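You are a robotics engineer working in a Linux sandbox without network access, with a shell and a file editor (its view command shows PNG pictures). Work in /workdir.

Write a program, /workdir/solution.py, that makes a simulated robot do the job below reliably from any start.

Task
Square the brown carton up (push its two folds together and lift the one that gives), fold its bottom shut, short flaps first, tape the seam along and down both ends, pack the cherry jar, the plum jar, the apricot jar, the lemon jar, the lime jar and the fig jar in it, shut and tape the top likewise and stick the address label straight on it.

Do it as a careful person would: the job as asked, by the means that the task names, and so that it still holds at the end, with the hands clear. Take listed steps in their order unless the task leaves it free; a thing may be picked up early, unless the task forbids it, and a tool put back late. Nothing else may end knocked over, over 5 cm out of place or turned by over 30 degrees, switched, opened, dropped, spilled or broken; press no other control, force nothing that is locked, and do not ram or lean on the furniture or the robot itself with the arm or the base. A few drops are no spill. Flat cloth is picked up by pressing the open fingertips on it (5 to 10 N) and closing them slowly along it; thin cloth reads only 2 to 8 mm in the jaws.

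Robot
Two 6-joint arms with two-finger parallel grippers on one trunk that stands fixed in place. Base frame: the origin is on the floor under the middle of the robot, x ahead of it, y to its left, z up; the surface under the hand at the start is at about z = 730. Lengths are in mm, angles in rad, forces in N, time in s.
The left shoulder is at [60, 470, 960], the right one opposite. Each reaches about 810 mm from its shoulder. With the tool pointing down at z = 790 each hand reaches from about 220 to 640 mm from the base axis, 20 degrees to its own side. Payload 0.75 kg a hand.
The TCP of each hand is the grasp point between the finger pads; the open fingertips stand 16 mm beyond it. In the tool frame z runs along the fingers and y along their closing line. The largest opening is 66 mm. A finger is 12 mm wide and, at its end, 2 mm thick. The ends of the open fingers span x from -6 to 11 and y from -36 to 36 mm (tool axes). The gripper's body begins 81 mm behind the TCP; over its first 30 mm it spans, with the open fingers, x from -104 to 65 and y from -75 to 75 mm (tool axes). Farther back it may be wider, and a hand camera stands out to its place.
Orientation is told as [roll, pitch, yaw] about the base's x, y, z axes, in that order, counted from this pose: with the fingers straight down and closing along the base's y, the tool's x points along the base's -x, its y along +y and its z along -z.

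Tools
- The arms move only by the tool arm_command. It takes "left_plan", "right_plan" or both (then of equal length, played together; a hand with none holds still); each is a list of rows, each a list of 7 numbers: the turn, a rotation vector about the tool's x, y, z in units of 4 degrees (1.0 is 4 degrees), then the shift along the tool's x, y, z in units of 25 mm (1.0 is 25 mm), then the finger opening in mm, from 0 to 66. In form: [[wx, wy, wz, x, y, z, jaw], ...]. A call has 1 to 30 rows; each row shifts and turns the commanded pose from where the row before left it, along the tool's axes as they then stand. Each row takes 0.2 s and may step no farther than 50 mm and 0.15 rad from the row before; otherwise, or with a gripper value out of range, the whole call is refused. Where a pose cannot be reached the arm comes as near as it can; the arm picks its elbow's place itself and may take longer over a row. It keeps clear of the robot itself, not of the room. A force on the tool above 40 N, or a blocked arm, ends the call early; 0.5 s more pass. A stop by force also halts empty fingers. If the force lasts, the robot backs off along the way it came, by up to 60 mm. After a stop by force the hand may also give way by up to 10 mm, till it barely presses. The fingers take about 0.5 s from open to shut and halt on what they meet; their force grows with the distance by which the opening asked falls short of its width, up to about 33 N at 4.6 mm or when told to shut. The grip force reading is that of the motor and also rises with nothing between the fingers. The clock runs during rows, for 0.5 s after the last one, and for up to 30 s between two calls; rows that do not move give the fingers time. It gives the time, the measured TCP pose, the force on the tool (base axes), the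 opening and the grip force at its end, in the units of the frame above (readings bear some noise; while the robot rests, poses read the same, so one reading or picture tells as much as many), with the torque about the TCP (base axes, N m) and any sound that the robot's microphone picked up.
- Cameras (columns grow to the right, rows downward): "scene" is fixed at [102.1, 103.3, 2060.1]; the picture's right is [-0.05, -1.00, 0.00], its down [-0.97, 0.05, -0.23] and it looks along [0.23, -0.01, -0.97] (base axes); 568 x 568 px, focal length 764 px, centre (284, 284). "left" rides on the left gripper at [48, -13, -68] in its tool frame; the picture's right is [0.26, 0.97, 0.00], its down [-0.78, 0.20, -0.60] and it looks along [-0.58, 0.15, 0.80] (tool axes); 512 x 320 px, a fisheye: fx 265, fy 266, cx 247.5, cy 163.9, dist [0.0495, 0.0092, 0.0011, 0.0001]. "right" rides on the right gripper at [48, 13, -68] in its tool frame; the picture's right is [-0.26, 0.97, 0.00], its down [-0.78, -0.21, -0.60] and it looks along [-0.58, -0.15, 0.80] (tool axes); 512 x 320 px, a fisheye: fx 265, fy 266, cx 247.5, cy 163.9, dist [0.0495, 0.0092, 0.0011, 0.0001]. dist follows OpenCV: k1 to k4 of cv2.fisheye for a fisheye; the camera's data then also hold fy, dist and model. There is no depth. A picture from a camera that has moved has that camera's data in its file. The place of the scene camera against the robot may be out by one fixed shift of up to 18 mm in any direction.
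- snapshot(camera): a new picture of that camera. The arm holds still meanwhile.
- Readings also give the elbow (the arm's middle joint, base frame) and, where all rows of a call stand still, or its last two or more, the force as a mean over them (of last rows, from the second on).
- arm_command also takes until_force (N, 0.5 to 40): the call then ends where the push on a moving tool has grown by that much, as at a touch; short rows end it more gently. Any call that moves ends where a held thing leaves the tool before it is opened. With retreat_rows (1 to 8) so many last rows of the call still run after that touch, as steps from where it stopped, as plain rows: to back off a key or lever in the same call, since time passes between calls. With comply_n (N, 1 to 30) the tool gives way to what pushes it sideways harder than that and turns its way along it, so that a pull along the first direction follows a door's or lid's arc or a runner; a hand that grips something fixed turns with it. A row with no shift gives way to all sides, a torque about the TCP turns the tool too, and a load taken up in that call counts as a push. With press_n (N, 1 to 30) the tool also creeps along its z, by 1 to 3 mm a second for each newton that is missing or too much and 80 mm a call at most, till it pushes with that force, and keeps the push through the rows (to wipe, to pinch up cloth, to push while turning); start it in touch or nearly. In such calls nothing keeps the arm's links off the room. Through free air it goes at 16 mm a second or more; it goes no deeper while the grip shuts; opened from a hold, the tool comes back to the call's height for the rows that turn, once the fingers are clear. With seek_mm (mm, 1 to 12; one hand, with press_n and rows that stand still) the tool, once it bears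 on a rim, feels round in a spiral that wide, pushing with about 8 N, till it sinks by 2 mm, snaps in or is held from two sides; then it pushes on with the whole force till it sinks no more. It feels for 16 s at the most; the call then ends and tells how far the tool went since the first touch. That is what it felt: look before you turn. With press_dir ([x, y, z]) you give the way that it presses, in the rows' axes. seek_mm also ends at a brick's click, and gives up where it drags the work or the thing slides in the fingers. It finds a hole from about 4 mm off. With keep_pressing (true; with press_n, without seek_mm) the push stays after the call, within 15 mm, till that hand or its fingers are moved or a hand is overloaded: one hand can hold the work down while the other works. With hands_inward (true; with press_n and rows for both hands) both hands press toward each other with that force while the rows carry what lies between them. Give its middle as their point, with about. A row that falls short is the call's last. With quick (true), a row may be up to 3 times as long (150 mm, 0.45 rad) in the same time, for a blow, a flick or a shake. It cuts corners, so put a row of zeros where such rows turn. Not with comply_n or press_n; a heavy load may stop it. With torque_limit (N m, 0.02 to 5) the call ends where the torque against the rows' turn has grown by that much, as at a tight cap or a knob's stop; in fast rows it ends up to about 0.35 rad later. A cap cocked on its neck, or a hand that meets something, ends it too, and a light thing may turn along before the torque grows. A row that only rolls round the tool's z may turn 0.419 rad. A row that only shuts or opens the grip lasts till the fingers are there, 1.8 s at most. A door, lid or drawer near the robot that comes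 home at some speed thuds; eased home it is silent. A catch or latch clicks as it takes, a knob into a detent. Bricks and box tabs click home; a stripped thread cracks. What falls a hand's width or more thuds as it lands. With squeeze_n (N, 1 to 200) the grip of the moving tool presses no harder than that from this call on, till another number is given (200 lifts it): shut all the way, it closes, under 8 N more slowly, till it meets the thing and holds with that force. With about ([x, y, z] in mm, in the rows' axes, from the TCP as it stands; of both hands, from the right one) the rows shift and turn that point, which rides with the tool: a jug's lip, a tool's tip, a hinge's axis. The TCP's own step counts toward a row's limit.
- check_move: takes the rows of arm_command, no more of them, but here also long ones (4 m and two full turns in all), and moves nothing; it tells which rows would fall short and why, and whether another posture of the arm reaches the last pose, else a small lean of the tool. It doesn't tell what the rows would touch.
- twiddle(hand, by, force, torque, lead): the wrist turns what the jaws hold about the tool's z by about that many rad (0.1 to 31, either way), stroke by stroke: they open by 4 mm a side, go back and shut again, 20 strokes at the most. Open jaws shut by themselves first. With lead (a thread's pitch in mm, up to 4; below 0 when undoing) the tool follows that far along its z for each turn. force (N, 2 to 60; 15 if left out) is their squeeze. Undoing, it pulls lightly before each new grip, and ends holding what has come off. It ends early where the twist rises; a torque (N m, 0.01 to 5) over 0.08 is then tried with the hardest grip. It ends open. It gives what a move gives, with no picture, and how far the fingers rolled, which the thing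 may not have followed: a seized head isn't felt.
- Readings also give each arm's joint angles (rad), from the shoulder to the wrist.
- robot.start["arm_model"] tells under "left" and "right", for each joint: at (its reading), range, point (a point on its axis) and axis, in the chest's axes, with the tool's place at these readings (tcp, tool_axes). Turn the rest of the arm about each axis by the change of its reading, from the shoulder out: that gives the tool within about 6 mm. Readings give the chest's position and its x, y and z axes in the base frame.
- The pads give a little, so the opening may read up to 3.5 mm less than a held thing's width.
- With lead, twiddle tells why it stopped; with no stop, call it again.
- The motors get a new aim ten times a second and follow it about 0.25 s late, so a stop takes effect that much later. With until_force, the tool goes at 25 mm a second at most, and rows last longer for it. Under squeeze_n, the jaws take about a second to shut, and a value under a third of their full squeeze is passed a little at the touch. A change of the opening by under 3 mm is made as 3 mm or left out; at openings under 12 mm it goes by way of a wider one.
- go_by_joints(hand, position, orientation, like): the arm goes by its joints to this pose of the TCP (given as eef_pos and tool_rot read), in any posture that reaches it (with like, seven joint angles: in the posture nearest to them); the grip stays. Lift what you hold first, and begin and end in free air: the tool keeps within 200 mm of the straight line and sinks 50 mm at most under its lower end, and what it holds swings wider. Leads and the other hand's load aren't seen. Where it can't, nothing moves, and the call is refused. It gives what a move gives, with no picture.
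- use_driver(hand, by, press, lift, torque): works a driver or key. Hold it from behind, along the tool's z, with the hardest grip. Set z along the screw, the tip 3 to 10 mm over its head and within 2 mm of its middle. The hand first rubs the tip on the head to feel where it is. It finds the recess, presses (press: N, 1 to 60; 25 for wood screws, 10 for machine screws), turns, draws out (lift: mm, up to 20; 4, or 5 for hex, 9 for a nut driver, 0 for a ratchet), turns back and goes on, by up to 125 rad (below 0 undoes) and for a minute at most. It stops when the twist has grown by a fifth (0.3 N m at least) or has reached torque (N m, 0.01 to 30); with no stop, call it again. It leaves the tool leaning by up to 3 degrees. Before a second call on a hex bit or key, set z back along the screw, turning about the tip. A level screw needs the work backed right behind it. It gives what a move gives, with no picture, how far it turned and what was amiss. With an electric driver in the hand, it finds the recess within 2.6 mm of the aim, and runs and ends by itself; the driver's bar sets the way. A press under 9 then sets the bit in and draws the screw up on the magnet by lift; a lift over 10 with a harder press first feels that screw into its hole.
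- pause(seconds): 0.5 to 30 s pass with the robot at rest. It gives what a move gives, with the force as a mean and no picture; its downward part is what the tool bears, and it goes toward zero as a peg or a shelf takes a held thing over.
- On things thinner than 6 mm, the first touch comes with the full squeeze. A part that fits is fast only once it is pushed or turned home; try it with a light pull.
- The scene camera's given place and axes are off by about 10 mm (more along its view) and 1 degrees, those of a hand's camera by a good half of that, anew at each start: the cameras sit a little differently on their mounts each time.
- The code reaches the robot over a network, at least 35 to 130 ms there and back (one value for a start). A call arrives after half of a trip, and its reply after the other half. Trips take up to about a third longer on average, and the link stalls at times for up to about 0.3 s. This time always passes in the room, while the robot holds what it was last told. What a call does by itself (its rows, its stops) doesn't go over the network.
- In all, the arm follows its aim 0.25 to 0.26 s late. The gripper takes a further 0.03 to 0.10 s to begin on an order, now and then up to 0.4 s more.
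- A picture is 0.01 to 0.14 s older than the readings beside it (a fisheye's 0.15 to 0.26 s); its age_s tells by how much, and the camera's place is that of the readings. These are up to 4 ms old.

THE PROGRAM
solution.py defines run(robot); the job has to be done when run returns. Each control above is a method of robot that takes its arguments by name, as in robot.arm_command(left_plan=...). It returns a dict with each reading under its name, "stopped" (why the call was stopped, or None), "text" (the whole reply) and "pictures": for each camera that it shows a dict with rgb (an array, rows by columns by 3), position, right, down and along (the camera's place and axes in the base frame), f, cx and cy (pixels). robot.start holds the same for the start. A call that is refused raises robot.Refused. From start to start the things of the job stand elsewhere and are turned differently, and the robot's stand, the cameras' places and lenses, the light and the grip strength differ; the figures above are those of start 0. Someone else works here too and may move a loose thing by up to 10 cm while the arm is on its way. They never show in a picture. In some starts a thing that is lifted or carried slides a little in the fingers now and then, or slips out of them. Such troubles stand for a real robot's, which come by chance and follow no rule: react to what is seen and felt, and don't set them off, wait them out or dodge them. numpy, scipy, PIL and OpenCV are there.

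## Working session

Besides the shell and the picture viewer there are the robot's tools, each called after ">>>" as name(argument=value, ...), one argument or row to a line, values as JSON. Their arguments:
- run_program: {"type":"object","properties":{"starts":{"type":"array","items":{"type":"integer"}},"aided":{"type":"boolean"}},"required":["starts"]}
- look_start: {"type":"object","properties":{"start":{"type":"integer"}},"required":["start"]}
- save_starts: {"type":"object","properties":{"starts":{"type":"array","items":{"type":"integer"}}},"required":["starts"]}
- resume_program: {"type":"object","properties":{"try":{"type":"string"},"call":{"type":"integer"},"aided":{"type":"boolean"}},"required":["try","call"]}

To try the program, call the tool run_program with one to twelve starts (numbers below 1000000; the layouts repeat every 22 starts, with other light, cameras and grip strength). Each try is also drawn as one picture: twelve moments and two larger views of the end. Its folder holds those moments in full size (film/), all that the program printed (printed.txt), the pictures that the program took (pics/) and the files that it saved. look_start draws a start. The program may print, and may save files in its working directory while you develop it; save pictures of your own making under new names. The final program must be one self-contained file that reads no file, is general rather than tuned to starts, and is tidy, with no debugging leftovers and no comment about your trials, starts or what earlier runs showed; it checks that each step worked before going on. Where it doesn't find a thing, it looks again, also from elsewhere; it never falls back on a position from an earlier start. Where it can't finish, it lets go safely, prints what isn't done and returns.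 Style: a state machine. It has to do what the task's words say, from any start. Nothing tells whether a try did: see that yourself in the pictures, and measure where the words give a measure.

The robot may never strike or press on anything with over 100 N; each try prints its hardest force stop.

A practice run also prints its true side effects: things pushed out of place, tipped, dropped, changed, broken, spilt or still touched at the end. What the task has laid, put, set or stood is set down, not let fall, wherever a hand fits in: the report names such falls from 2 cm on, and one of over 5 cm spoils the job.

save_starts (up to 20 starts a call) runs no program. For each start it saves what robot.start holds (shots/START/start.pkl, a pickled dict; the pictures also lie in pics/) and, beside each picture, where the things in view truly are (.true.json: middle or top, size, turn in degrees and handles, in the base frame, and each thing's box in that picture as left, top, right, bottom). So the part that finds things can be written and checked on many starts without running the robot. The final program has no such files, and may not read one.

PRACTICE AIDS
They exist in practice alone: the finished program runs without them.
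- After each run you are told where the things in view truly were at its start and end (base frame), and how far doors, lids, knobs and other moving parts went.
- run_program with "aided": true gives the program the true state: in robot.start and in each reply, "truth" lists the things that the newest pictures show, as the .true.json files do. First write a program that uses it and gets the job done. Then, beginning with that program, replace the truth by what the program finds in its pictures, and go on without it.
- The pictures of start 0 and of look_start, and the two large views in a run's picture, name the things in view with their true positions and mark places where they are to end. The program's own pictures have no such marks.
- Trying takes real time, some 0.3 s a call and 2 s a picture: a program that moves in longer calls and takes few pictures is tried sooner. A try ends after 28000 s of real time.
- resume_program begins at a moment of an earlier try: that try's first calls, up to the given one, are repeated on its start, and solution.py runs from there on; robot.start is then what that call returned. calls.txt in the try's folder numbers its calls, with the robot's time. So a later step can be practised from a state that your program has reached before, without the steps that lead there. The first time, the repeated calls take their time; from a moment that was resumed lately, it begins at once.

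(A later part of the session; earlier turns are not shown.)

```bash
cd /workdir && sed -n 1,420p src/f_job.py
```

```text
# ---------------------------------------------------------------- the job

SURVEY = {'left': [(0.3, 0.7, 0.8, 0.1, 1.8, -1.3), (0.6, 0.9, 0.6, 1.0, 1.6, 0.7), (0.8, 0.1, 2.1, 1.5, 0.5, 0.0),
                   (1.1, 0.3, 1.7, -0.2, 0.6, -0.9), (1.4, 0.8, 0.8, -0.6, 1.6, 0.2)],
          'right': [(1.5, 0.8, 0.9, -1.1, 1.7, -1.4), (1.3, 0.5, 1.4, -0.6, 1.8, 0.1), (1.0, -0.1, 2.3, -1.0, 0.5, -0.7),
                    (0.6, 0.0, 2.0, 1.1, 0.5, 0.0), (0.4, 0.5, 1.2, 0.2, 1.6, -1.2)]}
FLAT_PLACE = pose([392, 135, TABLE + 2.6], turn(Z, -12))  # the middle of the flat carton where both arms can square it
OPENED_PLACE = pose([384, 156, TABLE], turn(Z, -12))
FOLD_PLACE = (350, 115, 48)  # x, y and yaw at which both arms can fold the flaps of the standing carton
TAPE_PLACE, DRAG = (337, 45, 37), (7, 6, 3)  # dragged by a flap, the carton stays that much behind the hand
FLIP_PLACE = (385, 90, 12)
PACK_PLACE = (344, 2, 44)
SHUT_PLACE = (365, 42, 38)
OPEN_CARTON = Standing(*PACK_PLACE, 0, -44, -44, -44, -44, rim=UPRIGHT, slack=8)
SWEEP = [vec(x, y, LID_LEVEL) for x, y in ((460, 590), (520, 300), (520, 0), (500, -250), (300, -200), (300, 300))]
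TRIES = {'make_room': 16, 'slide': 8, 'square': 8, 'crease': 5, 'draw_near': 8, 'spread': 6, 'pack': 24, 'recover': 12,
         'return_jar': 6, 'fetch_gun': 6, 'return_gun': 6}


def near_place(p, *places, room=52):
    """Whether a jar at p stands too near to the standing carton at one of the places."""
    offsets = [np.abs((p - (x, y, 0)) @ turn(Z, yaw))[:2] for x, y, yaw in places]
    return any(np.linalg.norm(np.maximum(offset - (LONG / 2, SHORT / 2), 0)) < room for offset in offsets)


def in_the_way(p, flat):
    """Whether a jar at p stands where the carton or the hands will have to be, with the flat carton's middle at flat."""
    for t in (0, 0.3, 0.6, 1):
        a, b, _ = apply(inv(blend(flat, FLAT_PLACE, t)), p)
        if abs(a) < 160 and abs(b) < 209 or t == 1 and abs(a) < 50 and abs(b) < 285:
            return True
    return near_place(p, FOLD_PLACE, TAPE_PLACE, FLIP_PLACE, PACK_PLACE)


JAR_IN_HAND = vec(2, 0, 4)
# Places in the carton: along, across and the floor's height; then the hand's heading and lean that keep it off the walls.
SLOTS = [(0, 29, 3, 232, -6), (0, -29, 3, 52, -6), (64, 33, 7, 224, -14), (64, -33, 7, 136, -14), (-64, 33, 7, -44, -14), (-64, -33, 7, 44, -14)]


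def jar_hold(lid, yaw, lean):
    """The pose in which a hand holds a jar by its top, leaning toward the heading yaw."""
    R = aim(leaning(level(yaw), lean), level(yaw + 90))
    return pose(lid - 9 * Z - R @ JAR_IN_HAND, R)


def jar_paths(lid, lean, blocks):
    """The clear ways down to a jar's place with the hand leaning so."""
    holds = [jar_hold(lid, yaw, lean) for yaw in range(0, 360, 15)]
    paths = [[shifted(backed(T, 40), 55 * Z), shifted(backed(T, 40), 25 * Z), backed(T, 30), T] for T in holds]
    return [path for path in paths if is_clear(path, blocks)]


def slot_paths(carton, side, slot):
    """The ways down to a place in the carton; the hand may come leaning, for more reach."""
    u, v, floor, yaw, lean = slot
    lid = apply(carton.T, [u, v, 0]) * (1, 1, 0) + (LID_LEVEL + floor + 1) * Z
    T, axis = jar_hold(lid, carton.yaw + yaw, lean), cross(lid - shoulder(side), Z)
    return [[shifted(about(lid, axis, tilt) @ T, 175 * Z), shifted(about(lid, axis, tilt / 3) @ T, 115 * Z), shifted(T, 60 * Z), T]
            for tilt in (0, 12, 24)]


# The stages of squaring: the carton's opening, how far each hand is inside its fold, the hands' leans,
# how far each is up the slanting wall, and how far the left one is off the table.
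SQUARING = [(32, 3, 3, (32, 30), 0, 148, 5), (55, 3, 3, (42, 38), 0, 146, 8), (70, 1, 3, (52, 45), 12, 143, 8),
            (84, -2, -2, (62, 45), 42, 141), (100, 0, 0, (68, 45), 55, 140), (120, 0, 0, (70, 45), 60, 140)]


class Folds:
    """The hands at the two folds of the lying carton.

    On the table each leans such that the edge of its inner fingertip is as high as the middle of its fold.
    """

    def __init__(self, carton, gap):
        self.carton, self.gap, self.raised = carton, gap, dict.fromkeys(SIDE, 0)
        self.edges = {'left': vec(0, -2, 16), 'right': vec(0, gap / 2 + 2, 16)}

    def hands(self, opening, left_in, right_in, leans=(30, 28), left_up=0, right_up=150, lift=0, tilt=0):
        frame = blend(self.carton.T, OPENED_PLACE, np.clip((opening - max(self.carton.opening, 30)) / 45, 0, 1))
        wall = vec(0, -cos(opening), sin(opening))
        left = (105 - left_in) * Y + left_up * wall + (2 + lift) * Z
        right = apply(about(left, X, -tilt), (right_in - 105) * Y + right_up * wall + (self.gap + 4) * sin(28) * Z)
        return {side: frame @ pose(point + self.raised[side] * Z, turn(X, -SIDE[side] * lean) @ DOWN) @ pose(-self.edges[side])
                for side, point, lean in zip(SIDE, (left, right), leans)}

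    def squeeze(self, left, right):
        return {'left': -left * self.carton.T[:3, 1], 'right': right * self.carton.T[:3, 1]}

    def span(self, rig):
        return np.linalg.norm(np.subtract(*[apply(rig[side].at, edge) for side, edge in self.edges.items()]))


class Job:
    """The state machine. Each state is a method that does one step, checks it, and gives the name of the next state."""

    def __init__(self, robot):
        self.rig, self.visits = Traveller(robot), Counter()
        self.scene = self.carton = self.label = None
        self.jars, self.packed = {}, {}  # the lids on the table, and those in the carton in its frame
        self.seams, self.sealed, self.gun_dropped, self.laid = 0, False, False, False
        self.carried = self.gun_home = self.gun_grip = self.label_hand = None

    def work(self):
        state = 'survey'
        while state != 'done':
            self.visits[state, self.seams] += 1
            self.tries = self.visits[state, self.seams] - 1
            if self.tries >= TRIES.get(state, 4):
                return self.give_up(state)
            try:
                state = self.step(state)
            except (Trouble, ValueError) as trouble:
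                print(f'{state}: {trouble}')
                state = 'recover'
        print('The carton is packed, taped and labelled.')

    def step(self, state):
        return getattr(self, state)()

    def next_state(self):
        """What is to be done next, going by how the carton was last seen."""
        carton = self.carton
        if isinstance(carton, Lying):
            return 'stand' if carton.opening > 64 else 'square' if carton.opening > 8 else 'make_room'
        short, long = carton.flaps[::2], carton.flaps[1::2]
        if self.sealed:
            return 'fetch_gun'
        if self.seams == 2:
            return 'fetch_label'
        if self.seams == 1 and not carton.upright:
            return 'flip'
        if carton.upright and (self.jars or max(short) < 68) and not carton.stands_at(PACK_PLACE, 25, 10):
            return 'draw_near'
        if carton.upright and self.jars:
            return 'spread' if max(carton.flaps) > -26 else 'pack'
        if min(long) > 20 or carton.upright and long[0] > 25:
            return 'fetch_gun' if min(long) > 42 else 'press_long'
        if min(short) < 68:
            return 'crease' if min(short) < 11 and not carton.upright else 'fold_short'
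        if carton.upright:
            return 'fold_over' if long[0] > -22 and carton.stands_at(SHUT_PLACE, 20, 7) else 'raise_long'
        return 'fold_long' if long[1] < 20 else 'fold_last'

    def recover(self):
        """Draw both hands back from what they touch, put back what they carry, and look."""
        rig = self.rig
        rig.call('pause', seconds=1.0)
        for side, arm in rig.arms.items():
            if len(rig.loads[side]) and arm.gap < 12:
                self.gun_dropped |= self.gun_grip is not None
                rig.loads[side], self.carried, self.gun_grip = (), None, None
            if apart(arm.sent, arm.told)[0] > 50:
                arm.restart()
            holding = len(rig.loads[side]) or self.label_hand and self.label_hand[0] == side
            arm.goal, arm.trim, arm.bearing = arm.q, np.zeros(6), np.zeros(3)
            with suppress(Stopped):
                rig.play({side: [arm.goal]}, None if holding else min(arm.gap + 14, 66), NO_PUSH, hold=1)
        for side, arm in rig.arms.items():
            if side == 'left' and self.gun_grip is not None:
                rig.back_off(side, 20 * Z + 15 * unit((apply(arm.at, self.gun_grip[:3, 3]) - self.carton.T[:3, 3]) * (1, 1, 0)))
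            elif np.abs(arm.q - PARK).max() > 0.2:
                rig.back_off(side, 50 * Z if arm.at[2, 2] < -0.93 else -75 * arm.at[:3, 2])
        if self.carried or self.label_hand or self.gun_grip is not None:
            return 'return_jar' if self.carried else 'lay_label' if self.label_hand else 'return_gun'
        if self.sealed and not self.gun_dropped:
            return 'check_tape'
        if self.label is None or self.laid:
            return 'smooth_label' if self.laid else 'survey'
        self.look(self.carton, *self.carton.hinges)
        return self.next_state()

    def give_up(self, state):
        rig = self.rig
        for side, arm in rig.arms.items():
            try:
                if len(rig.loads[side]):
                    rig.call('arm_command', until_force=12, **{side + '_plan': [[0, 0, 0, *(-0.5 * arm.told[2, :3]).tolist(), 0]] * 30})
                    arm.restart()
                    rig.grip(side, 66, hold=2)
                    rig.loads[side] = ()
                    rig.back_off(side, 30 * Z)
                rig.park(side)
            except Trouble as trouble:
                print(f'The {side} hand stays where it is: {trouble}')
        missing = ['tape the bottom'] * (self.seams < 1) + [f'pack the {name} jar' for name in JARS if name not in self.packed]
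        print(f"Stopped at '{state}'. Not done: " + ', '.join(missing + ['tape the top'] * (self.seams < 2) + ['stick the label on']))

    # ------------------------------------------------------------ looking

    def survey(self):
        """Calibrate the arms and the cameras on the jars' lids, and find the things."""
        rig = self.rig
        for side in SIDE:
            rig.go_by_joints(side, PARK)
        pictures = [rig.picture('scene')]
        for left, right in zip(SURVEY['left'], SURVEY['right']):
            rig.travel(66, left=vec(*left) + 0.07 * self.tries, right=vec(*right) + 0.07 * self.tries)
            pictures += [rig.picture(side) for side in SIDE]
        rig.park()
        self.jars = calibrate(rig, pictures)
        for arm in rig.arms.values():
            arm.goal = arm.q
        self.look(spot_carton(pictures, Lying(*FLAT_PLACE[:2, 3], 0, 2)))
        for name in JARS:
            if name not in self.jars:
                self.jars[name] = self.find_jar(name)
        self.find_label()
        return self.next_state()

    def glance(self):
        self.rig.park()
        self.scene = self.rig.picture('scene')
        return self.scene

    def expect(self, carton):
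        self.carton = carton
        self.rig.blocks['carton'] = carton.block()

    def lids(self):
        return {**self.jars, **{name: apply(self.carton.T, p) for name, p in self.packed.items()}}

    def look(self, expected, *hinges):
        """Find the carton with all three cameras: as expected but for some hinges, or else anywhere, or as it was before."""
        before = self.carton or expected
        self.expect(expected)
        pictures = [*self.rig.peek(middle_of(expected)), self.glance()]
        clutter = [lid + JAR_SHAPE for name, lid in self.lids().items() if name in self.jars or min(expected.flaps) < 0]
        fits = [fit_carton(pictures, expected, hinges, clutter)]
        if fits[0][1] < 0.8:
            fits += [fit_carton(pictures, spot_carton(pictures, guess), guess.hinges, clutter) for guess in (expected, before)]
        carton, agreement = max(fits, key=lambda fit: fit[1])
        self.note(f'agreement {[round(float(fit[1]), 2) for fit in fits]}')
        if agreement < 0.62:
            raise Trouble('the carton does not look as it should')
        self.expect(carton)
        return pictures

    def search(self, spot, thing, targets):
        """Spot a thing in the hands' pictures of one of the targets; None among them stands for the scene camera's picture."""
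        for target in targets:
            for picture in [self.glance()] if target is None else self.rig.peek(target):
                found = spot(picture)
                if found is not None:
                    self.rig.park()
                    return found
        raise Trouble(f'the {thing} is not to be seen')

    def find_label(self):
        self.label = self.search(spot_label, 'label', [None, *([] if self.label is None else [self.label[:3, 3]]), *SWEEP[::-1]])
        self.rig.blocks['feeder'] = feeder_blocks(self.label)[0]

    # ------------------------------------------------------------ handling jars

    def spot_jar(self, picture, name):
        """Where a picture shows a jar: at its old place or, if it has been moved, where no other one is known to be."""
        old, others = self.jars.get(name), [p for other, p in self.lids().items() if other != name]
        lid = old is not None and trace_lid(picture, old)
        if lid and lid_misfit(lid[1], name) < 1.5:
            return lid[0]
        strays = [(lid_misfit(colour, name) + (0 if old is None else np.linalg.norm(p - old) / 300), p) for p, colour in find_lids(picture)
                  if lid_misfit(colour, name) < 1 and all(np.linalg.norm(p - known) > 25 for known in others)]
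        return min(strays, key=lambda stray: stray[0], default=(0, None))[1]

    def find_jar(self, name):
        return self.search(lambda picture: self.spot_jar(picture, name), f'{name} jar', [self.jars.get(name, SWEEP[2]), *SWEEP, None])

    def obstacles(self, name, carton=None):
        """What a hand must keep off when it takes the named jar."""
        jars = [Block(pose(p - 40 * Z), [0, 0, 20], JAR_RADIUS + 2) for other, p in self.jars.items() if other != name]
        return [*(carton or self.carton).parts, *feeder_blocks(self.label), *jars]

    def holds(self, lid, blocks):
        """The hands and leans with which a jar can be taken from a place."""
        ways = [(lean, jar_paths(lid, lean, blocks)) for lean in (12, -14, 28, -28, 42, -42)]
        for least in (0.2, 0.07):
            holds = [(side, lean) for lean, paths in ways for side in ('right', 'left') if self.rig.can(side, paths, least)]
            if holds:
                return holds
        return []

    def stays_in_reach(self, lid):
        """Whether a jar can still be taken from a place when the carton stands open."""
        return bool(self.holds(lid, [*OPEN_CARTON.parts, *feeder_blocks(self.label)]))

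    def follow_jars(self):
        """Take a closer look at each jar that the scene camera no longer sees in its old place."""
        for name, old in self.jars.items():
            place = self.spot_jar(self.scene, name)
            if place is not None and 8 < np.linalg.norm(place - old) < 150:
                self.jars[name] = self.find_jar(name)

    def go_over_jar(self, name, side, lean):
        """Bring a hand over a jar and make sure that it is still there. Gives the hand's way down, or None."""
        rig, old = self.rig, self.jars[name]
        rig.park(other(side))
        path, = rig.begin(66, **{side: jar_paths(old, lean, self.obstacles(name))})
        rig.move(**{side: path[1]}, mm=20)
        seen = self.spot_jar(rig.picture(side), name)
        self.jars[name] = self.find_jar(name) if seen is None else seen
        shift = self.jars[name] - old
        if np.linalg.norm(shift) > 12:
            return None
        if seen is None:
            rig.begin(66, **{side: [path]})
            rig.move(**{side: path[1]}, mm=20)
        return [shifted(T, shift) for T in path]

    def take_jar(self, name, side, lean):
        """Lift a jar; False if it turns out to stand elsewhere."""
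        rig, path = self.rig, self.go_over_jar(name, side, lean)
        if path is None:
            return False
        rig.move(**{side: path[2:]}, mm=16, hold=1)
        self.note('at jar')
        rig.grip(side, 0, hold=2)
        rig.loads[side], self.carried = [[0, 0, 17, 30]], (side, path)
        rig.move(**{side: path[-2::-1]}, mm=20)
        self.note('lifted')
        if rig[side].gap < 38:
            raise Trouble(f'the {name} jar is not in the hand')
        return True

    def set_jar(self, side, path, jaw):
        rig = self.rig
        rig.move(**{side: path[1:-1]}, mm=20)
        rig.settle(side, within=2.5)
        rig.move(**{side: path[-1]}, mm=12, hold=1)
        self.note('jar down')
        held = rig[side].gap > 38
        rig.grip(side, jaw, hold=1)
        rig.loads[side], self.carried = (), None
        rig.move(**{side: path[-2::-1]}, mm=22)
        if not held:
            raise Trouble('the jar has slipped out of the hand')

    def return_jar(self):
        side, path = self.carried
        self.rig.park(other(side))
        self.set_jar(side, *self.rig.begin(**{side: [path]}), jaw=62)
        self.look(self.carton)
        return self.next_state()

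    def move_jar(self, name, *wishes):
        """Stand a jar on the nearest free spot that meets the first wish that can be met; False if there is none."""
        rig, blocks = self.rig, self.obstacles(name)
        holds = self.holds(self.jars[name], blocks)
        spots = sorted((spot for spot in bare_spots(self.scene) if all(np.linalg.norm(spot - p) > (25 if other == name else 70) for other, p in self.jars.items())),
                       key=lambda spot: np.linalg.norm(spot - self.jars[name]))
        for spot in (spot for wish in wishes for spot in spots if holds and wish(spot)):
            for side, lean in holds:
                paths = jar_paths(spot, lean, blocks)
                if rig.can(side, paths, 0.2):
                    if self.take_jar(name, side, lean):
                        self.set_jar(side, *rig.begin(**{side: paths}), jaw=62)
                        self.jars[name] = spot
                    return True
        return False

    def clear_away(self, hinders):
        """Move one jar that hinders, or that would be out of reach for packing; False if none can or need be moved."""
        self.follow_jars()
        for name, p in sorted(self.jars.items(), key=lambda jar: jar[1][1]):
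            if hinders(p) or not self.stays_in_reach(p):
                wishes = [lambda spot: not hinders(spot) and self.way_to_pack(name, spot, OPEN_CARTON, SLOTS[2:]),
                          lambda spot: not hinders(spot) and self.stays_in_reach(spot),
                          lambda spot: hinders(p) and not hinders(spot)]
                if self.move_jar(name, *wishes):
                    self.glance()
                    return True
        return False

    def make_room(self):
        flat = self.carton.middle
        if self.clear_away(lambda p: in_the_way(p, flat)):
            return 'make_room'
        distance, angle = apart(flat, FLAT_PLACE)
        return 'square' if distance < 22 and angle < 7 else 'slide'

    # ------------------------------------------------------------ setting the carton up

    def slide_paths(self, side, spot, goal):
        """A hand's ways as it presses on the flat carton, so far left of its middle, and takes it to the goal."""
        s, paths = SIDE[side], []
        for swing, lean in product((0, -30, 30), (5, 18, 30)):
            press = tip([0, spot, 8 - s], turn(Z, swing) @ aim(leaning(-s * Y, lean), -X))
            path = [blend(self.carton.middle, goal, t) @ press for t in (0, 0.5, 1)]
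            paths.append([shifted(path[0], 60 * Z), *path, shifted(path[-1], 50 * Z)])
        return self.rig.prefer(side, paths)

    def slide(self):
        """Bring the flat carton to where it is squared. Where not both hands reach, the left one first drags it by its leading side."""
        rig, flat, goal = self.rig, self.carton.middle, FLAT_PLACE
        choices = {side: self.slide_paths(side, 135 * s, goal) for side, s in SIDE.items()}
        if not all(rig.can(side, paths, 0.15) for side, paths in choices.items()):
            goal = blend(flat, FLAT_PLACE, 0.65)
            choices = {'left': self.slide_paths('left', math.copysign(60, (inv(flat) @ goal)[1, 3]), goal)}
        paths = dict(zip(choices, rig.begin(50, **choices)))
        rig.move(**{side: shifted(path[1], 6 * Z) for side, path in paths.items()}, mm=18)
        rig.move(**{side: [path[1]] * 2 for side, path in paths.items()}, push=-7 * Z)
        self.note('pressed')
        rig.move(**{side: path[2:4] for side, path in paths.items()}, mm=12, deg=3, hold=1)
        self.note('slid')
        rig.move(**{side: path[4] for side, path in paths.items()}, mm=20, push=NO_PUSH)
        self.look(Lying(*apply(goal, 75 * Y)[:2], heading(goal[:3, 0]), 2))
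        return self.next_state()

    def square(self):
        """Push the folds together, lift the one that gives, and bend the walls well past square so that they stay."""
        rig, folds = self.rig, Folds(self.carton, (12, 10, 14)[self.tries % 3])
        stages = [stage for stage in SQUARING if stage[0] > self.carton.opening + 4]
        outside = folds.hands(0, -14, -12) if self.carton.opening < 8 else folds.hands(self.carton.opening, -18, -18, stages[0][3], 0, 146, 8)
        rig.begin({'left': 0, 'right': folds.gap},
                  **{side: [[shifted(T, 60 * Z), T, *[folds.hands(*stage)[side] for stage in stages]]] for side, T in outside.items()})
        rig.move(**{side: shifted(T, 6 * Z) for side, T in outside.items()}, mm=15, hold=1)
        if self.carton.opening < 8:
            self.buckle(folds)
        for stage in stages:
            rig.move(**folds.hands(*stage), mm=9, deg=4, push=folds.squeeze(11, 11) if stage[0] < 60 else NO_PUSH)
```

```bash
cd /workdir && sed -n 420,720p src/f_job.py
```

```text
            rig.move(**folds.hands(*stage), mm=9, deg=4, push=folds.squeeze(11, 11) if stage[0] < 60 else NO_PUSH)
            self.note(f'{stage[0]} {folds.span(rig):.0f}')
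        left, right, across = rig['left'].aimed, rig['right'].aimed, OPENED_PLACE[:3, 1]
        rig.move(left=[shifted(left, 22 * across + 10 * Z), shifted(left, 90 * across + 110 * Z)], mm=25)
        rig.move(right=shifted(right, 30 * across - 35 * Z), mm=8, hold=10)
        self.note('135')
        rig.move(right=[shifted(right, b * across + z * Z) for b, z in ((20, -5), (-10, 30), (-50, 70), (-100, 110))], mm=10)
        self.look(Lying(*OPENED_PLACE[:2, 3], heading(OPENED_PLACE[:3, 0]), 88), *Lying.hinges)
        return self.next_state()

    def buckle(self, folds):
        """The flat carton gives only to a push between its two layers, so the hands first feel for the table."""
        rig = self.rig
        left_depth, right_depth = rig.touch_down(*SIDE)
        folds.raised.update(left=7.5 - left_depth, right=6 - right_depth)
        self.note('down')
        rig.move(left=[folds.hands(0, -14, -12, lift=3)['left'], folds.hands(0, -7, -12)['left']], mm=8, hold=1)
        rig.settle('left', within=0.8)
        self.note('near')
        rig.move(left=folds.hands(0, 20, -12)['left'], mm=5, hold=1)
        self.note('touch')
        rig.move(**{side: [T] * 3 for side, T in folds.hands(0, 16, -12).items()}, push=folds.squeeze(14, 10))
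        flat = folds.span(rig)
        self.note(f'squeezed {flat:.0f}')
        rig.move(**folds.hands(0, 16, -12, tilt=11), mm=12, hold=1)
        self.note(f'lifted {folds.span(rig):.0f}')
        for force, lift in ((19, 2.5), (22, 4.5), (25, 6.5)):
            if flat - folds.span(rig) < 10:
                rig.move(left=[folds.hands(0, 24, -12, lift=lift)['left']] * 3, push=folds.squeeze(force, 0), hold=1)
                self.note(f'pushed {force} {folds.span(rig):.0f}')
        if flat - folds.span(rig) < 10:
            rig.move(**{side: [T] * 2 for side, T in folds.hands(0, 8, -12, lift=2).items()}, mm=6, push=NO_PUSH)
            raise Trouble('the carton does not give')

    def stand(self):
        """Take the upper bottom flap and stand the carton on its top end."""
        rig, lying = self.rig, self.carton
        start, yaw = lying.middle[:3, 3], lying.values[2]

        def hand(t):
            a = 90 * t
            middle = start + (FOLD_PLACE - start) * t * t
            middle[2] = TABLE + 76 * cos(a) + 131 * sin(a) + 22 * min(1, 3 * t)
            tube = pose(middle, turn(Z, yaw + (FOLD_PLACE[2] - 90 - yaw) * t * t) @ turn(Y, a))
            pitch = turn(Y, 19 - 17 * t)
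            return tube @ pose([-113, lying.slope[1] / 2, 74.5], aim(pitch @ level(-8), pitch @ Z))

        path = [hand(t) for t in np.linspace(0, 1, 13)]
        path[0], path[1] = shifted(path[0], 13 * Z), shifted(path[1], 5 * Z)
        rig.begin(45, left=[[backed(path[0], 45), *path]])
        rig.move(left=path[0], mm=15, hold=1)
        self.pinch('left')
        rig.move(left=path[1:], mm=18, deg=4)
        self.note('turned')
        rig.move(left=shifted(path[-1], -24 * Z), mm=8, hold=1)
        self.note('set')
        rig.grip('left', 45, hold=1)
        rig.move(left=shifted(path[-1], 30 * Z) @ pose(0 * Z, turn(X, -18)), mm=20)
        self.look(Standing(*FOLD_PLACE, 0, 0, 0, 0, 0, rim=BOTTOM_UP))
        return self.next_state()

    def pinch(self, side, least=0.6):
        self.rig.grip(side, 0, hold=2)
        self.note(f'pinched {self.rig[side].gap}')
        if self.rig[side].gap < least:
            raise Trouble(f'the {side} fingers have shut on nothing')

    # ------------------------------------------------------------ folding an end shut

    def flap_paths(self, i, place, angles):
        carton = self.carton
        flaps = [carton.flap(i), *[(carton if carton.upright else place).flap(i, a) for a in (carton.flaps[i], *angles)], place.flap(i)]
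        path = [flap @ pose(60 * Z, DOWN) for flap in flaps]
        return either_roll([backed(path[0], 55), *path, backed(path[-1], 55)])

    def bend_flap(self, i, place, angles=(), side='left'):
        """Take a flap by its edge, and bend it through the angles while the carton goes to its place."""
        rig = self.rig
        path, = rig.begin(40, **{side: self.flap_paths(i, place, angles)})
        rig.move(**{side: path[1]}, mm=20, hold=1)
        self.pinch(side)
        rig.move(**{side: path[2:-1]}, mm=12, deg=4, hold=1)
        rig.grip(side, 40, hold=1)
        rig.move(**{side: path[-1]}, mm=25)
        self.look(place, 4 + i)
        return self.next_state()

    def crease(self):
        """Bend a short flap in between the long ones, where it keeps the carton square."""
        carton = self.carton
        i = next(i for i in SHORT_FLAPS if carton.flaps[i] < 11)
        return self.bend_flap(i, Standing(*FOLD_PLACE, carton.skew / 2, *carton.flaps, rim=BOTTOM_UP).folded({i: 21}), (16, 32, 48, 35))

    def fingertip(self, i, angle, lean, along=0.0, out=47.0):
        """The pose in which shut fingers bear on the outside of a flap that is at this angle, so far along and out from its hinge."""
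        inward = -self.carton.flap(i, 0)[:3, 1]
        return tip(apply(self.carton.flap(i, angle), [along, 0, out]), aim(leaning(inward, lean), cross(Z, inward)))

    def push_paths(self, side, i, start, last, rest, leans, along=0.0):
        """A fingertip's ways as it comes down outside a flap, pushes it in, lets it come back gently and leaves it."""
        angles, paths = (*np.linspace(max(start - 25, -35), last, 10), *np.linspace(last, rest - 22, 5)), []
        hinge = self.carton.flap(i, 0)
        sideways = math.copysign(1, cross(hinge[:3, 1], Z) @ (shoulder(side) - hinge[:3, 3]))
        for steeper, swing in ((0, 0), (10, 0), (20, 0), (10, 15), (20, 15), (20, 28), (30, 28)):
            path = [self.fingertip(i, a, np.interp(last - a, (10, 45), leans[::-1]) - steeper, along) for a in angles]
            path = [about(apply(T, 16 * Z), hinge[:3, 1], sideways * swing) @ T for T in path]
            outside = shifted(path[0], max(FLAP * sin(-start) - 10, 0) * hinge[:3, 1])
            paths.append([shifted(outside, 50 * Z), outside, *path, shifted(path[-1], 80 * Z)])
        return self.rig.prefer(side, paths)

    def push_pair(self, flaps, last, rest, leans):
        """Push two opposite flaps in at once, so that the carton stays put."""
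        rig = self.rig
        left, right = rig.begin(0, **{side: self.push_paths(side, i, self.carton.flaps[i], last, rest, leans) for side, i in zip(SIDE, flaps)})
        for part, mm, rows in ((slice(1, 2), 20, 0), (slice(2, 12), 10, 15), (slice(12, 17), 7, 0), (slice(17, 18), 25, 0)):
            rig.move(left=left[part], right=right[part], mm=mm, hold=rows)
            self.note('pair')
        self.look(self.carton.folded(dict.fromkeys(flaps, rest)), *[4 + i for i in flaps])
        return self.next_state()

    def fold_short(self):
        """Bend the short flaps as far as they go, so that they stay nearly level."""
        return self.push_pair(SHORT_FLAPS, *((136, 78) if self.carton.upright else (150, 82)), (52, 30))

    def raise_long(self):
        return self.bend_flap(1, self.carton.moved(SHUT_PLACE).folded({1: -2}), (-25, -8, 12, 12, -2))

    def fold_over(self):
        """Fold the top's first long flap over the short ones, which the jars keep from being bent far enough to stay level.

        The right hand takes it loosely and so deep that its inner fingertip holds the near short flap down.
        """
        rig, carton = self.rig, self.carton
        stages = [*((a, 0) for a in np.linspace(carton.flaps[1] / 2, 48, 6)), (41, 4)]
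        roll = [carton.flap(1, a) @ tip([-46, out, 5], aim(leaning(X, 53), Y)) for a, out in stages]
        hold = [self.fingertip(0, a, 25, 10, 33) for a in (45, 110)]
        above = shifted(hold[1], 115 * Z - 10 * carton.u)
        roll, = rig.begin(40, right=either_roll([shifted(backed(roll[0], 70), 12 * Z), shifted(roll[0], 20 * Z), *roll, backed(roll[-1], 100)]))
        rig.move(right=roll[1:3], mm=12, hold=1)
        rig.grip('right', 10, hold=1)
        self.note('caged')
        rig.begin(0, left=[[above, *hold]])
        rig.move(left=hold, mm=15, hold=1)
        self.note('held')
        rig.move(right=roll[3:-2], mm=8, deg=3.5)
        self.note('48')
        rig.move(left=above, mm=20)
        push, = rig.begin(left=self.push_paths('left', 1, 34, 94, 51, (45, 45), 20))
        rig.move(left=push[1:6], mm=15)
        self.note('taken')
        rig.move(right=roll[-2], jaw=18, mm=4, hold=1)
        self.note('loose')
        rig.move(right=roll[-1], mm=15)
        self.note('out')
        rig.move(left=push[6:12], mm=8, hold=10)
        self.note('down')
        rig.move(left=push[12:17], mm=7)
        rig.move(left=push[17], mm=25)
        self.look(carton.folded({0: 87, 1: 50, 2: 87}), 5)
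        return self.next_state()

    def roll_flap(self, i, angle):
        """The right hand's pose as it holds a long flap by its near end."""
        end = 1 if i == 1 else -1
        return self.carton.flap(i, angle) @ pose([-88 * end, 0, 56], aim(leaning(end * X, 65), -end * Y))

    def fold_long(self):
        """Roll the first long flap in while the other hand keeps the far short flap out of its way."""
        rig, carton = self.rig, self.carton
        roll = [self.roll_flap(3, a) for a in np.linspace(carton.flaps[3], 55, 5)] + [self.roll_flap(3, 72)]
        hold = [self.fingertip(0, a, lean, -10, 53) for a, lean in ((60, 40), (100, 35))]
        rig.begin(40, right=[[backed(roll[0], 60), *roll]])
        rig.move(right=roll[0], mm=15, hold=1)
        self.pinch('right')
        rig.begin(0, left=[[shifted(hold[0], 70 * Z), *hold]])
        rig.move(left=hold, mm=15, hold=1)
        self.note('held')
        rig.move(right=roll[1:-1], mm=8, deg=3.5)
        self.note('55')
        rig.move(left=[shifted(hold[1], 25 * carton.u + 30 * Z), shifted(hold[1], 30 * carton.u + 30 * carton.v + 120 * Z)], mm=20)
        rig.park('left')
        rig.move(right=[roll[-1], self.roll_flap(3, 50)], mm=8, deg=4)
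        self.expect(Standing(*np.add(TAPE_PLACE, DRAG), carton.skew, 85, carton.flaps[1], 85, 31, rim=carton.rim))
        rig.move(right=[self.roll_flap(3, 50), self.roll_flap(3, 43)], mm=12, deg=3, hold=1)
        rig.grip('right', 25, hold=1)
        rig.move(right=backed(rig['right'].aimed, 60), mm=20)
        self.look(self.carton, 7)
        return self.next_state()

    def fold_last(self):
        rig, carton = self.rig, self.carton
        roll = [self.roll_flap(1, a) for a in (*np.linspace(carton.flaps[1], 72, 6), 38)]
        roll, = rig.begin(40, right=either_roll([backed(roll[0], 60), *roll, backed(roll[-1], 60)]))
        rig.move(right=roll[1], mm=15, hold=1)
        self.pinch('right')
        rig.move(right=roll[2:-1], mm=8, deg=4)
        rig.grip('right', 25, hold=1)
        rig.move(right=roll[-1], mm=20)
        self.look(carton.folded({1: 31}), 5)
        return self.next_state()

    def press_long(self):
        return self.push_pair(LONG_FLAPS, 98, 51, (45, 50))

    # ------------------------------------------------------------ taping

    def gun_path(self, gun):
        """From a view of the roll down to the handle; tilting so that the wrist stays bent, and askew where the forearm would be at its end."""
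        for least, askew in product((0.15, 0.07), (0, 3, -3, 6, -6, 9, -9)):
            grasp = gun @ about(GUN_GRASP[:3, 3], Z, askew) @ GUN_GRASP
            path = [shifted(grasp @ pose(0 * Z, turn(Y, tilt)), height * Z - back * gun[:3, 0])
                    for back, height, tilt in ((25, 155, 22), (18, 90, 14), (16, 40, 7), (0, 0, 0))]
            if self.rig.can('left', [path], least):
                return path
        raise Trouble('the tape gun is out of reach')

    def fetch_gun(self):
        rig = self.rig
        rough = self.search(spot_gun, 'tape gun', [None, *SWEEP[::-1]])
        rig.begin(56, left=[self.gun_path(rough)])
        gun = spot_gun(rig.picture('left'))
        self.note('gun', gun)
        if gun is None or apart(gun, rough)[0] > 30:
            raise Trouble('the tape gun has moved')
        path, = rig.begin(left=[self.gun_path(gun)])
        if self.gun_home is None or not self.gun_dropped and apart(self.gun_home[1][-1], path[-1])[0] > 35:
            self.gun_home = rig['left'].goal, path
        rig.move(left=path[1:-1], mm=16)
        rig.settle('left')
        rig.move(left=path[-1], mm=10, hold=1)
        self.note('at handle')
        if apart(rig['left'].at, path[-1])[0] > 14:
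            raise Trouble('the hand does not get down to the handle')
        self.pinch('left', 15)
        self.gun_grip = gun_grip(42)
        rig.loads['left'] = gun_load(self.gun_grip)
        rig.move(left=path[-2::-1], mm=15, hold=3)
        self.feel_gun()
        return 'return_gun' if self.sealed else 'aim_gun'

    def feel_gun(self):
        """See how the gun hangs in the hand; False if the picture does not tell."""
        rig = self.rig
        grip = held_gun(rig.picture('left'), forward('left', rig['left'].q), self.gun_grip)
        self.note('grip', grip)
        if rig['left'].gap < 15:
            raise Trouble('the tape gun has slipped out of the hand')
        if grip is not None:
            self.gun_grip, rig.loads['left'] = grip, gun_load(grip)
        return grip is not None

    def bar(self, u, v, height):
        """The pose in which the right fingers lie across the top of the carton."""
        return self.carton.T @ tip([u + 10, v, 8 + height], turn(Z, -15) @ aim(leaning(Y, 62), X))

    def roller(self, stage):
        """The left hand's pose and its push at a stage of the roller's way; the gun yields a little in the grip."""
        u, height, slant, along, up = stage
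        force, back = vec(along, 0, up), -vec(cos(slant), 0, sin(slant))
        gun = pose([u, -SIDE_YIELD, height + LOW_SAG * (self.carton.upright and max(u, height) < 0)], aim(Y, cross(Y, back)))
        hand = gun @ inv(self.gun_grip)
        torque = cross(gun[:3, 3] - hand[:3, 3], force)[1] / 1000
        return self.carton.T @ about(hand[:3, 3], Y, -GRIP_YIELD * torque) @ hand, -self.carton.T[:3, :3] @ force

    def aim_gun(self):
        self.rig.begin(left=[[self.roller(stage)[0] for part in ROLLER_WAY.values() for stage in part]])
        if not self.feel_gun() and not self.feel_gun():
            raise Trouble('the tape gun does not show in the hand')
        self.note('aimed')
        return 'hold_shut'

    def hold_shut(self):
        rig = self.rig
        path = [self.bar(50, 38, 85), self.bar(50, 38, 55), self.bar(50, 24, 0)]
        rig.begin(30, right=[path])
        rig.move(right=path[1], mm=20)
        rig.move(right=path[2], mm=8, push=-10 * Z)
        rig.move(right=[path[2]] * 3, push=-22 * Z, hold=1)
        self.note('held')
        shut, agreement = fit_carton([rig.picture('scene')], self.carton.folded({1: 90, 3: 90}), (), [lid + JAR_SHAPE for lid in self.jars.values()])
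        self.note(f'refit {agreement:.2f} {np.round(shut.values[:4] - self.carton.values[:4], 1)}')
        if agreement < 0.62:
            raise Trouble('the flaps do not lie shut')
        self.expect(shut.folded(dict(enumerate(self.carton.flaps))))
        return 'tape'

    def roll(self, stages, mm=7, hold=0):
        """Take the roller through the stages. Gives how often the tape was heard to rip off the roll, and to snap."""
        rig = self.rig
        rig.heard.clear()
        for stage in stages:
            hand, push = self.roller(stage)
            rig.move(left=between(rig['left'].aimed, hand, 4), push=push, mm=mm, deg=4, hold=hold)
            self.note(f'{stage[:2]} f{stage[3]:.0f} {dict(rig.heard)}')
        return rig.heard.copy()

    def poise(self, stages):
        """Bring the roller through free air to where it is to land."""
        self.roll(stages, 16)
        self.feel_gun()
        self.roll(stages[-1:], 16)
```

```bash
cd /workdir && sed -n 720,990p src/f_job.py
```

```text
        self.roll(stages[-1:], 16)
        self.rig.settle('left')

    def press_roller(self, stage, forces, sound):
        """At a stage on an end wall, press ever harder till the sound is heard. Gives the force at which it came, or None."""
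        for force in forces:
            heard = self.roll([(*stage[:3], math.copysign(force, stage[3]), 0)], hold=2)
            if apart(self.rig['left'].at, self.rig['left'].aimed)[0] > 19:
                raise Trouble('the roller has come off the end wall')
            if heard[sound]:
                return force
        return None

    def tape_wall(self, stages):
        """Roll along an end wall, where the gun yields in the grip by an unknown measure. Gives at how many stages the tape took, and the force."""
        found = [self.press_roller(stages[0], (6, 9, 12, 15), 'rip')]
        force = (found[0] or 12) + 3
        for stage in stages[1:]:
            found.append(self.press_roller(stage, range(force, min(force + 7, 22), 3), 'rip'))
            force = found[-1] or force
        return sum(map(bool, found)), force

    def tape(self):
        """Roll the tape up the near end, along the seam and down the far end, and cut it there."""
        rig, way = self.rig, ROLLER_WAY
        rig['left'].bearing = self.gun_grip[:3, 3]
        self.poise(way['to near end'])
        near, _ = self.tape_wall(way['near end'])
        self.poise(way['to top'])
        first = self.roll(way['first half'])
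        rig.move(right=self.bar(50, 24, 18), mm=10, push=NO_PUSH)
        rig.move(right=[self.bar(50, -50, 18), self.bar(0, -50, 18)], mm=20)
        rig.move(right=self.bar(0, -50, 0), mm=6, push=-22 * Z, hold=1)
        second = self.roll(way['second half'])
        self.poise(way['to far end'])
        far, force = self.tape_wall(way['far end'])
        cut = any(self.press_roller(stage, (force, force + 3), 'snap') for stage in way['cut'])
        self.roll(way['away'], 16)
        rig['left'].bearing = np.zeros(3)
        rig.move(right=self.bar(0, -50, 70), mm=15, push=NO_PUSH)
        rig.park('right')
        self.sealed = cut and min(near, first['rip'], second['rip'], far) >= 2 and not (first + second)['snap']
        self.note(f'heard {near} {dict(first)} {dict(second)} {far}')
        return 'return_gun'

    def return_gun(self):
        rig, (posture, path) = self.rig, self.gun_home
        rig.park('right')
        rig.travel(left=posture)
        rig.move(left=path[1], mm=15)
        rig.settle('left', within=2.5)
        with suppress(Stopped):
            rig.move(left=[path[2], shifted(path[3], 2 * Z)], mm=10, hold=1)
        self.note('down')
        if rig['left'].gap < 15:
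            raise Trouble('the tape gun has slipped out of the hand')
        rig.grip('left', 56, hold=1)
        rig.loads['left'], self.gun_grip, self.gun_dropped = (), None, False
        rig.move(left=path[-2::-1], mm=25)
        return 'check_tape'

    def check_tape(self):
        self.look(self.carton.folded({1: 90, 3: 90}) if self.sealed else self.carton, 5, 7)
        if self.sealed and min(self.carton.flaps[1::2]) > 78:
            self.seams += 1
        else:
            print('The tape has not taken all along the seam.')
        self.sealed = False
        return self.next_state()

    # ------------------------------------------------------------ turning the carton over and packing it

    def stroke(self, side, quarter, swing):
        """A hand's poses as it comes to a long wall, gives the carton a quarter turn toward itself and leaves it.

        The fingertips have a hold on the card only while they are nearly square to it.
        """
        s, start = SIDE[side], self.carton.values[:3]
        grip = vec(45, 0, -46) if quarter else vec(6, 0, 22)

        def hand(t, lift, half=78):
            a = 90 * (quarter + t)
            x, y, yaw = start + min(a / 90, 1) * (FLIP_PLACE - start)
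            height = TABLE + 106 * sin(a) + (131 * cos(a) if a < 90 else -59 * cos(a))
            tube = pose([x, y, height + lift], turn(Z, yaw)) @ pose(-30 * sin(a) * X, turn(Y, -a))
            return tube @ pose(grip, turn(Y, 90 * (quarter + 1))) @ tip(half * s * Y, aim(leaning(-s * Y, 90 + swing * (1 - t) - 7 * t), s * X))

        return [hand(0, 50, 115), hand(0, 0, 98), hand(0, 0), hand(0, 20), *[hand(t, 25) for t in np.linspace(0.125, 1, 8)],
                hand(1, 0 if quarter else 2), hand(1, 2, 98), hand(1, 50, 115)]

    def flip(self):
        """Press the long walls between both hands and turn the carton over, a quarter turn at a time."""
        rig = self.rig
        for quarter in (0, 1):
            left, right = rig.begin(48, **{side: rig.prefer(side, [self.stroke(side, quarter, swing) for swing in (0, 5, -5, 10, 15)], 0.07) for side in SIDE})
            squeeze = {side: 14 * path[2][:3, 2] for side, path in zip(SIDE, (left, right))}
            rig.move(left=left[1], right=right[1], mm=20)
            rig.move(left=left[2], right=right[2], mm=6)
            rig.move(left=[left[2]] * 3, right=[right[2]] * 3, push=squeeze, hold=1)
            self.note('squeezed')
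            rig.move(left=left[3:8], right=right[3:8], mm=10, deg=5)
            self.note('turning')
            rig.move(left=left[8:12], right=right[8:12], mm=10, deg=5)
            self.note('turned')
            with suppress(Stopped):
                rig.move(left=left[12], right=right[12], mm=6, push={side: force / 3 for side, force in squeeze.items()}, hold=1)
            self.note('down')
            rig.move(left=left[13], right=right[13], mm=6, push=NO_PUSH)
            rig.move(left=left[14], right=right[14], mm=20)
            self.note('off')
        self.look(Standing(*FLIP_PLACE, 0, 0, 0, 0, 0, rim=UPRIGHT))
        return self.next_state()

    def drag(self, place):
        """Drag the open carton to a place by one of its flaps. Gives the next state, or None if no hand can."""
        for i, side in ((1, 'left'), (3, 'right'), (0, 'left'), (2, 'right'), (2, 'left'), (0, 'right')):
            if self.rig.can(side, self.flap_paths(i, place, ()), 0.08):
                return self.bend_flap(i, place, (), side)
        return None

    def draw_near(self):
        """Bring the carton to where both hands reach into it."""
        if self.clear_away(lambda p: near_place(p, *np.linspace(self.carton.values[:3], PACK_PLACE, 3))):
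            return 'draw_near'
        places = (self.carton.values[:3] * (1 - share) + share * vec(*PACK_PLACE) for share in (1, 0.5))
        return next(filter(None, (self.drag(self.carton.moved(place)) for place in places)), 'recover')

    def spread(self):
        """Bend two opposite top flaps outward, to make way for the hands."""
        rig, carton, paths = self.rig, self.carton, {}
        flaps = LONG_FLAPS if max(carton.flaps[1::2]) > -26 else SHORT_FLAPS
        for side, i in zip(SIDE, flaps):
            outward = carton.flap(i, 0)[:3, 1]
            R = aim(leaning(-outward, 20), cross(Z, outward))
            angles = *np.linspace(carton.flaps[i] + 25, -90, 9), -65, -45, -28
            path = [tip(apply(carton.flap(i, a), np.interp(a, (-50, 25), (50, 64)) * Z), R) for a in angles]
            paths[side] = [[shifted(path[0], 50 * Z), *path, shifted(path[-1], 50 * Z)]]
        left, right = rig.begin(60, **paths)
        for part, mm, hold in ((slice(1, 2), 20, 0), (slice(2, 6), 9, 0), (slice(6, 10), 9, 3), (slice(10, 13), 9, 0), (slice(13, 14), 25, 0)):
            rig.move(left=left[part], right=right[part], mm=mm, hold=hold)
            self.note('spread')
        self.look(carton.folded(dict.fromkeys(flaps, -44)), *[4 + i for i in flaps])
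        return self.next_state()

    def way_to_pack(self, name, lid, carton, slots):
        """A hand and one of the places in the carton for a jar that stands there, or None."""
        for lean in sorted({slot[-1] for slot in slots}, key=abs):
            paths = jar_paths(lid, lean, self.obstacles(name, carton))
            for side in (side for side in ('right', 'left') if self.rig.can(side, paths, 0.15)):
                for slot in slots:
                    if slot[-1] == lean and self.rig.can(side, slot_paths(carton, side, slot), 0.08):
                        return side, slot
        return None

    def pack(self):
        """Pack the next jar that can be had, if need be by way of a handier spot."""
        self.follow_jars()
        carton = self.carton
        free = [slot for slot in SLOTS if all(np.linalg.norm(p[:2] - slot[:2]) > 45 for p in self.packed.values())]
        for name in (name for name in JARS if name in self.jars):
            way = self.way_to_pack(name, self.jars[name], carton, free)
            if way:
                side, slot = way
                if self.take_jar(name, side, slot[-1]):
                    self.set_jar(side, *self.rig.begin(**{side: slot_paths(carton, side, slot)}), jaw=55)
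                    self.packed[name] = vec(*slot[:2], LID_LEVEL + slot[2] - carton.rim)
                    del self.jars[name]
            if way or self.move_jar(name, lambda spot: self.way_to_pack(name, spot, carton, free)):
                self.look(carton)
                return self.next_state()
        return 'uncover'

    def uncover(self):
        """Drag the open carton away from a jar that it keeps the hands from."""
        name, lid = next(iter(self.jars.items()))
        shifts = product((0, -20, 40), (0, 45, -40, 85, 125, 165), (0, -25, 25))
        for place in PACK_PLACE + vec(*sorted(shifts, key=lambda shift: np.linalg.norm(np.multiply(shift, (1, 1, 3))))[1:]):
            if not any(near_place(p, *np.linspace(self.carton.values[:3], place, 3)[1:], room=35) for p in self.jars.values()):
                state = self.holds(lid, self.obstacles(name, self.carton.moved(place, slack=10))) and self.drag(self.carton.moved(place))
                if state:
                    return state
        raise Trouble(f'the {name} jar is out of reach')

    # ------------------------------------------------------------ the label

    @property
    def label_place(self):
        """Where the label belongs: lengthwise on the right-hand long flap."""
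        return self.carton.T @ pose([0, -34, 1])

    def label_ways(self):
        """The ways to take the label and lay it on: how well the arm follows, the hand, and its hold."""
        blocks, ways = [self.carton.parts[0], feeder_blocks(self.label)[0], LEAFLET], []
        for side in SIDE:
            for hold in label_holds(side):
                paths = peel_path(self.label, hold), lay_path(self.label_place, hold)
                if is_clear(paths[0], blocks, HAND_BALLS[2:]):
                    ways.append((min(self.rig.best(side, path) for path in paths), side, hold))
        return ways

    def fetch_label(self):
        rig = self.rig
        self.find_label()
        closer = [label for label in (trace_label(picture, self.label) for picture in rig.peek(self.label[:3, 3], 260)) if label is not None]
        self.label = blend(closer[0], closer[-1], 0.5) if closer else self.label
        self.note(f'label {len(closer)}', self.label)
        _, side, hold = max(self.label_ways(), key=lambda way: way[0])
        rig.park(other(side))
        path, = rig.begin(24, **{side: [peel_path(self.label, hold)]})
        rig.move(**{side: path[1]}, mm=20)
        rig.settle(side)
        rig.move(**{side: path[2]}, mm=8, hold=1)
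        self.pinch(side, 0)
        self.label_hand = side, hold
        rig.move(**{side: path[3]}, mm=6)
        self.note('peeling')
        rig.move(**{side: path[4:]}, mm=8)
        self.note('peeled')
        return 'lay_label'

    def press_label(self, side, count):
        """Press on so many spots of the label, and stay on the last. The fingertips would drag the label if they slid. Gives the way off."""
        rig = self.rig
        path, = rig.begin(40, **{side: rig.prefer(side, touch_paths(side, self.label_place))})
        for touch in path[1:count + 1]:
            lift = max((touch - rig[side].aimed)[2, 3] + 12, 0)
            rig.move(**{side: [shifted(rig[side].aimed, lift * Z), shifted(touch, 12 * Z)]}, mm=15, push=NO_PUSH)
            rig.move(**{side: [touch] * 2}, mm=6, push=-8 * Z, hold=1)
            self.note('pressed')
        return {side: [shifted(path[count], 20 * Z), path[-1]]}

    def on_feeder(self, picture):
        label = spot_label(picture)
        return label is not None and apart(label, self.label)[0] < 110

    def lay_label(self):
        """One hand lays the label down. The other presses it on, and holds it there while the first one lets go of its sticky end."""
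        rig, (side, hold) = self.rig, self.label_hand
        rig.park(other(side))
        path, = rig.begin(**{side: [lay_path(self.label_place, hold)]})
        self.label_hand = None
        if self.on_feeder(rig.picture('scene')):
            raise Trouble('the label is still on its feeder')
        self.laid = True
        rig.move(**{side: path[1:-1]}, mm=8, hold=1)
        self.note('laid')
        way_off = self.press_label(other(side), 4)
        rig.grip(side, 14, hold=1)
        rig.move(**{side: path[-1]}, mm=8)
        self.note('out')
        rig.move(**{side: shifted(backed(path[-1], 30), 50 * Z)}, mm=30)
        rig.move(**way_off, mm=30, push=NO_PUSH)
        return 'smooth_label'

    def smooth_label(self):
        self.rig.park('right')
        self.rig.move(**self.press_label('left', 6), mm=30, push=NO_PUSH)
        return 'check_label'

    def check_label(self):
        place = self.label_place
        traced = [trace_label(picture, place) for picture in (*self.rig.peek(place[:3, 3], 300), self.glance())]
        self.note(f'label {[None if label is None else np.round(apart(label, place), 1).tolist() for label in traced]}')
        if any(label is not None and apart(label, place)[1] < 8 for label in traced):
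            return 'done'
        self.laid = not self.on_feeder(self.scene)
        raise Trouble('the label does not lie straight on the carton')


def run(robot):
    Job(robot).work()
```

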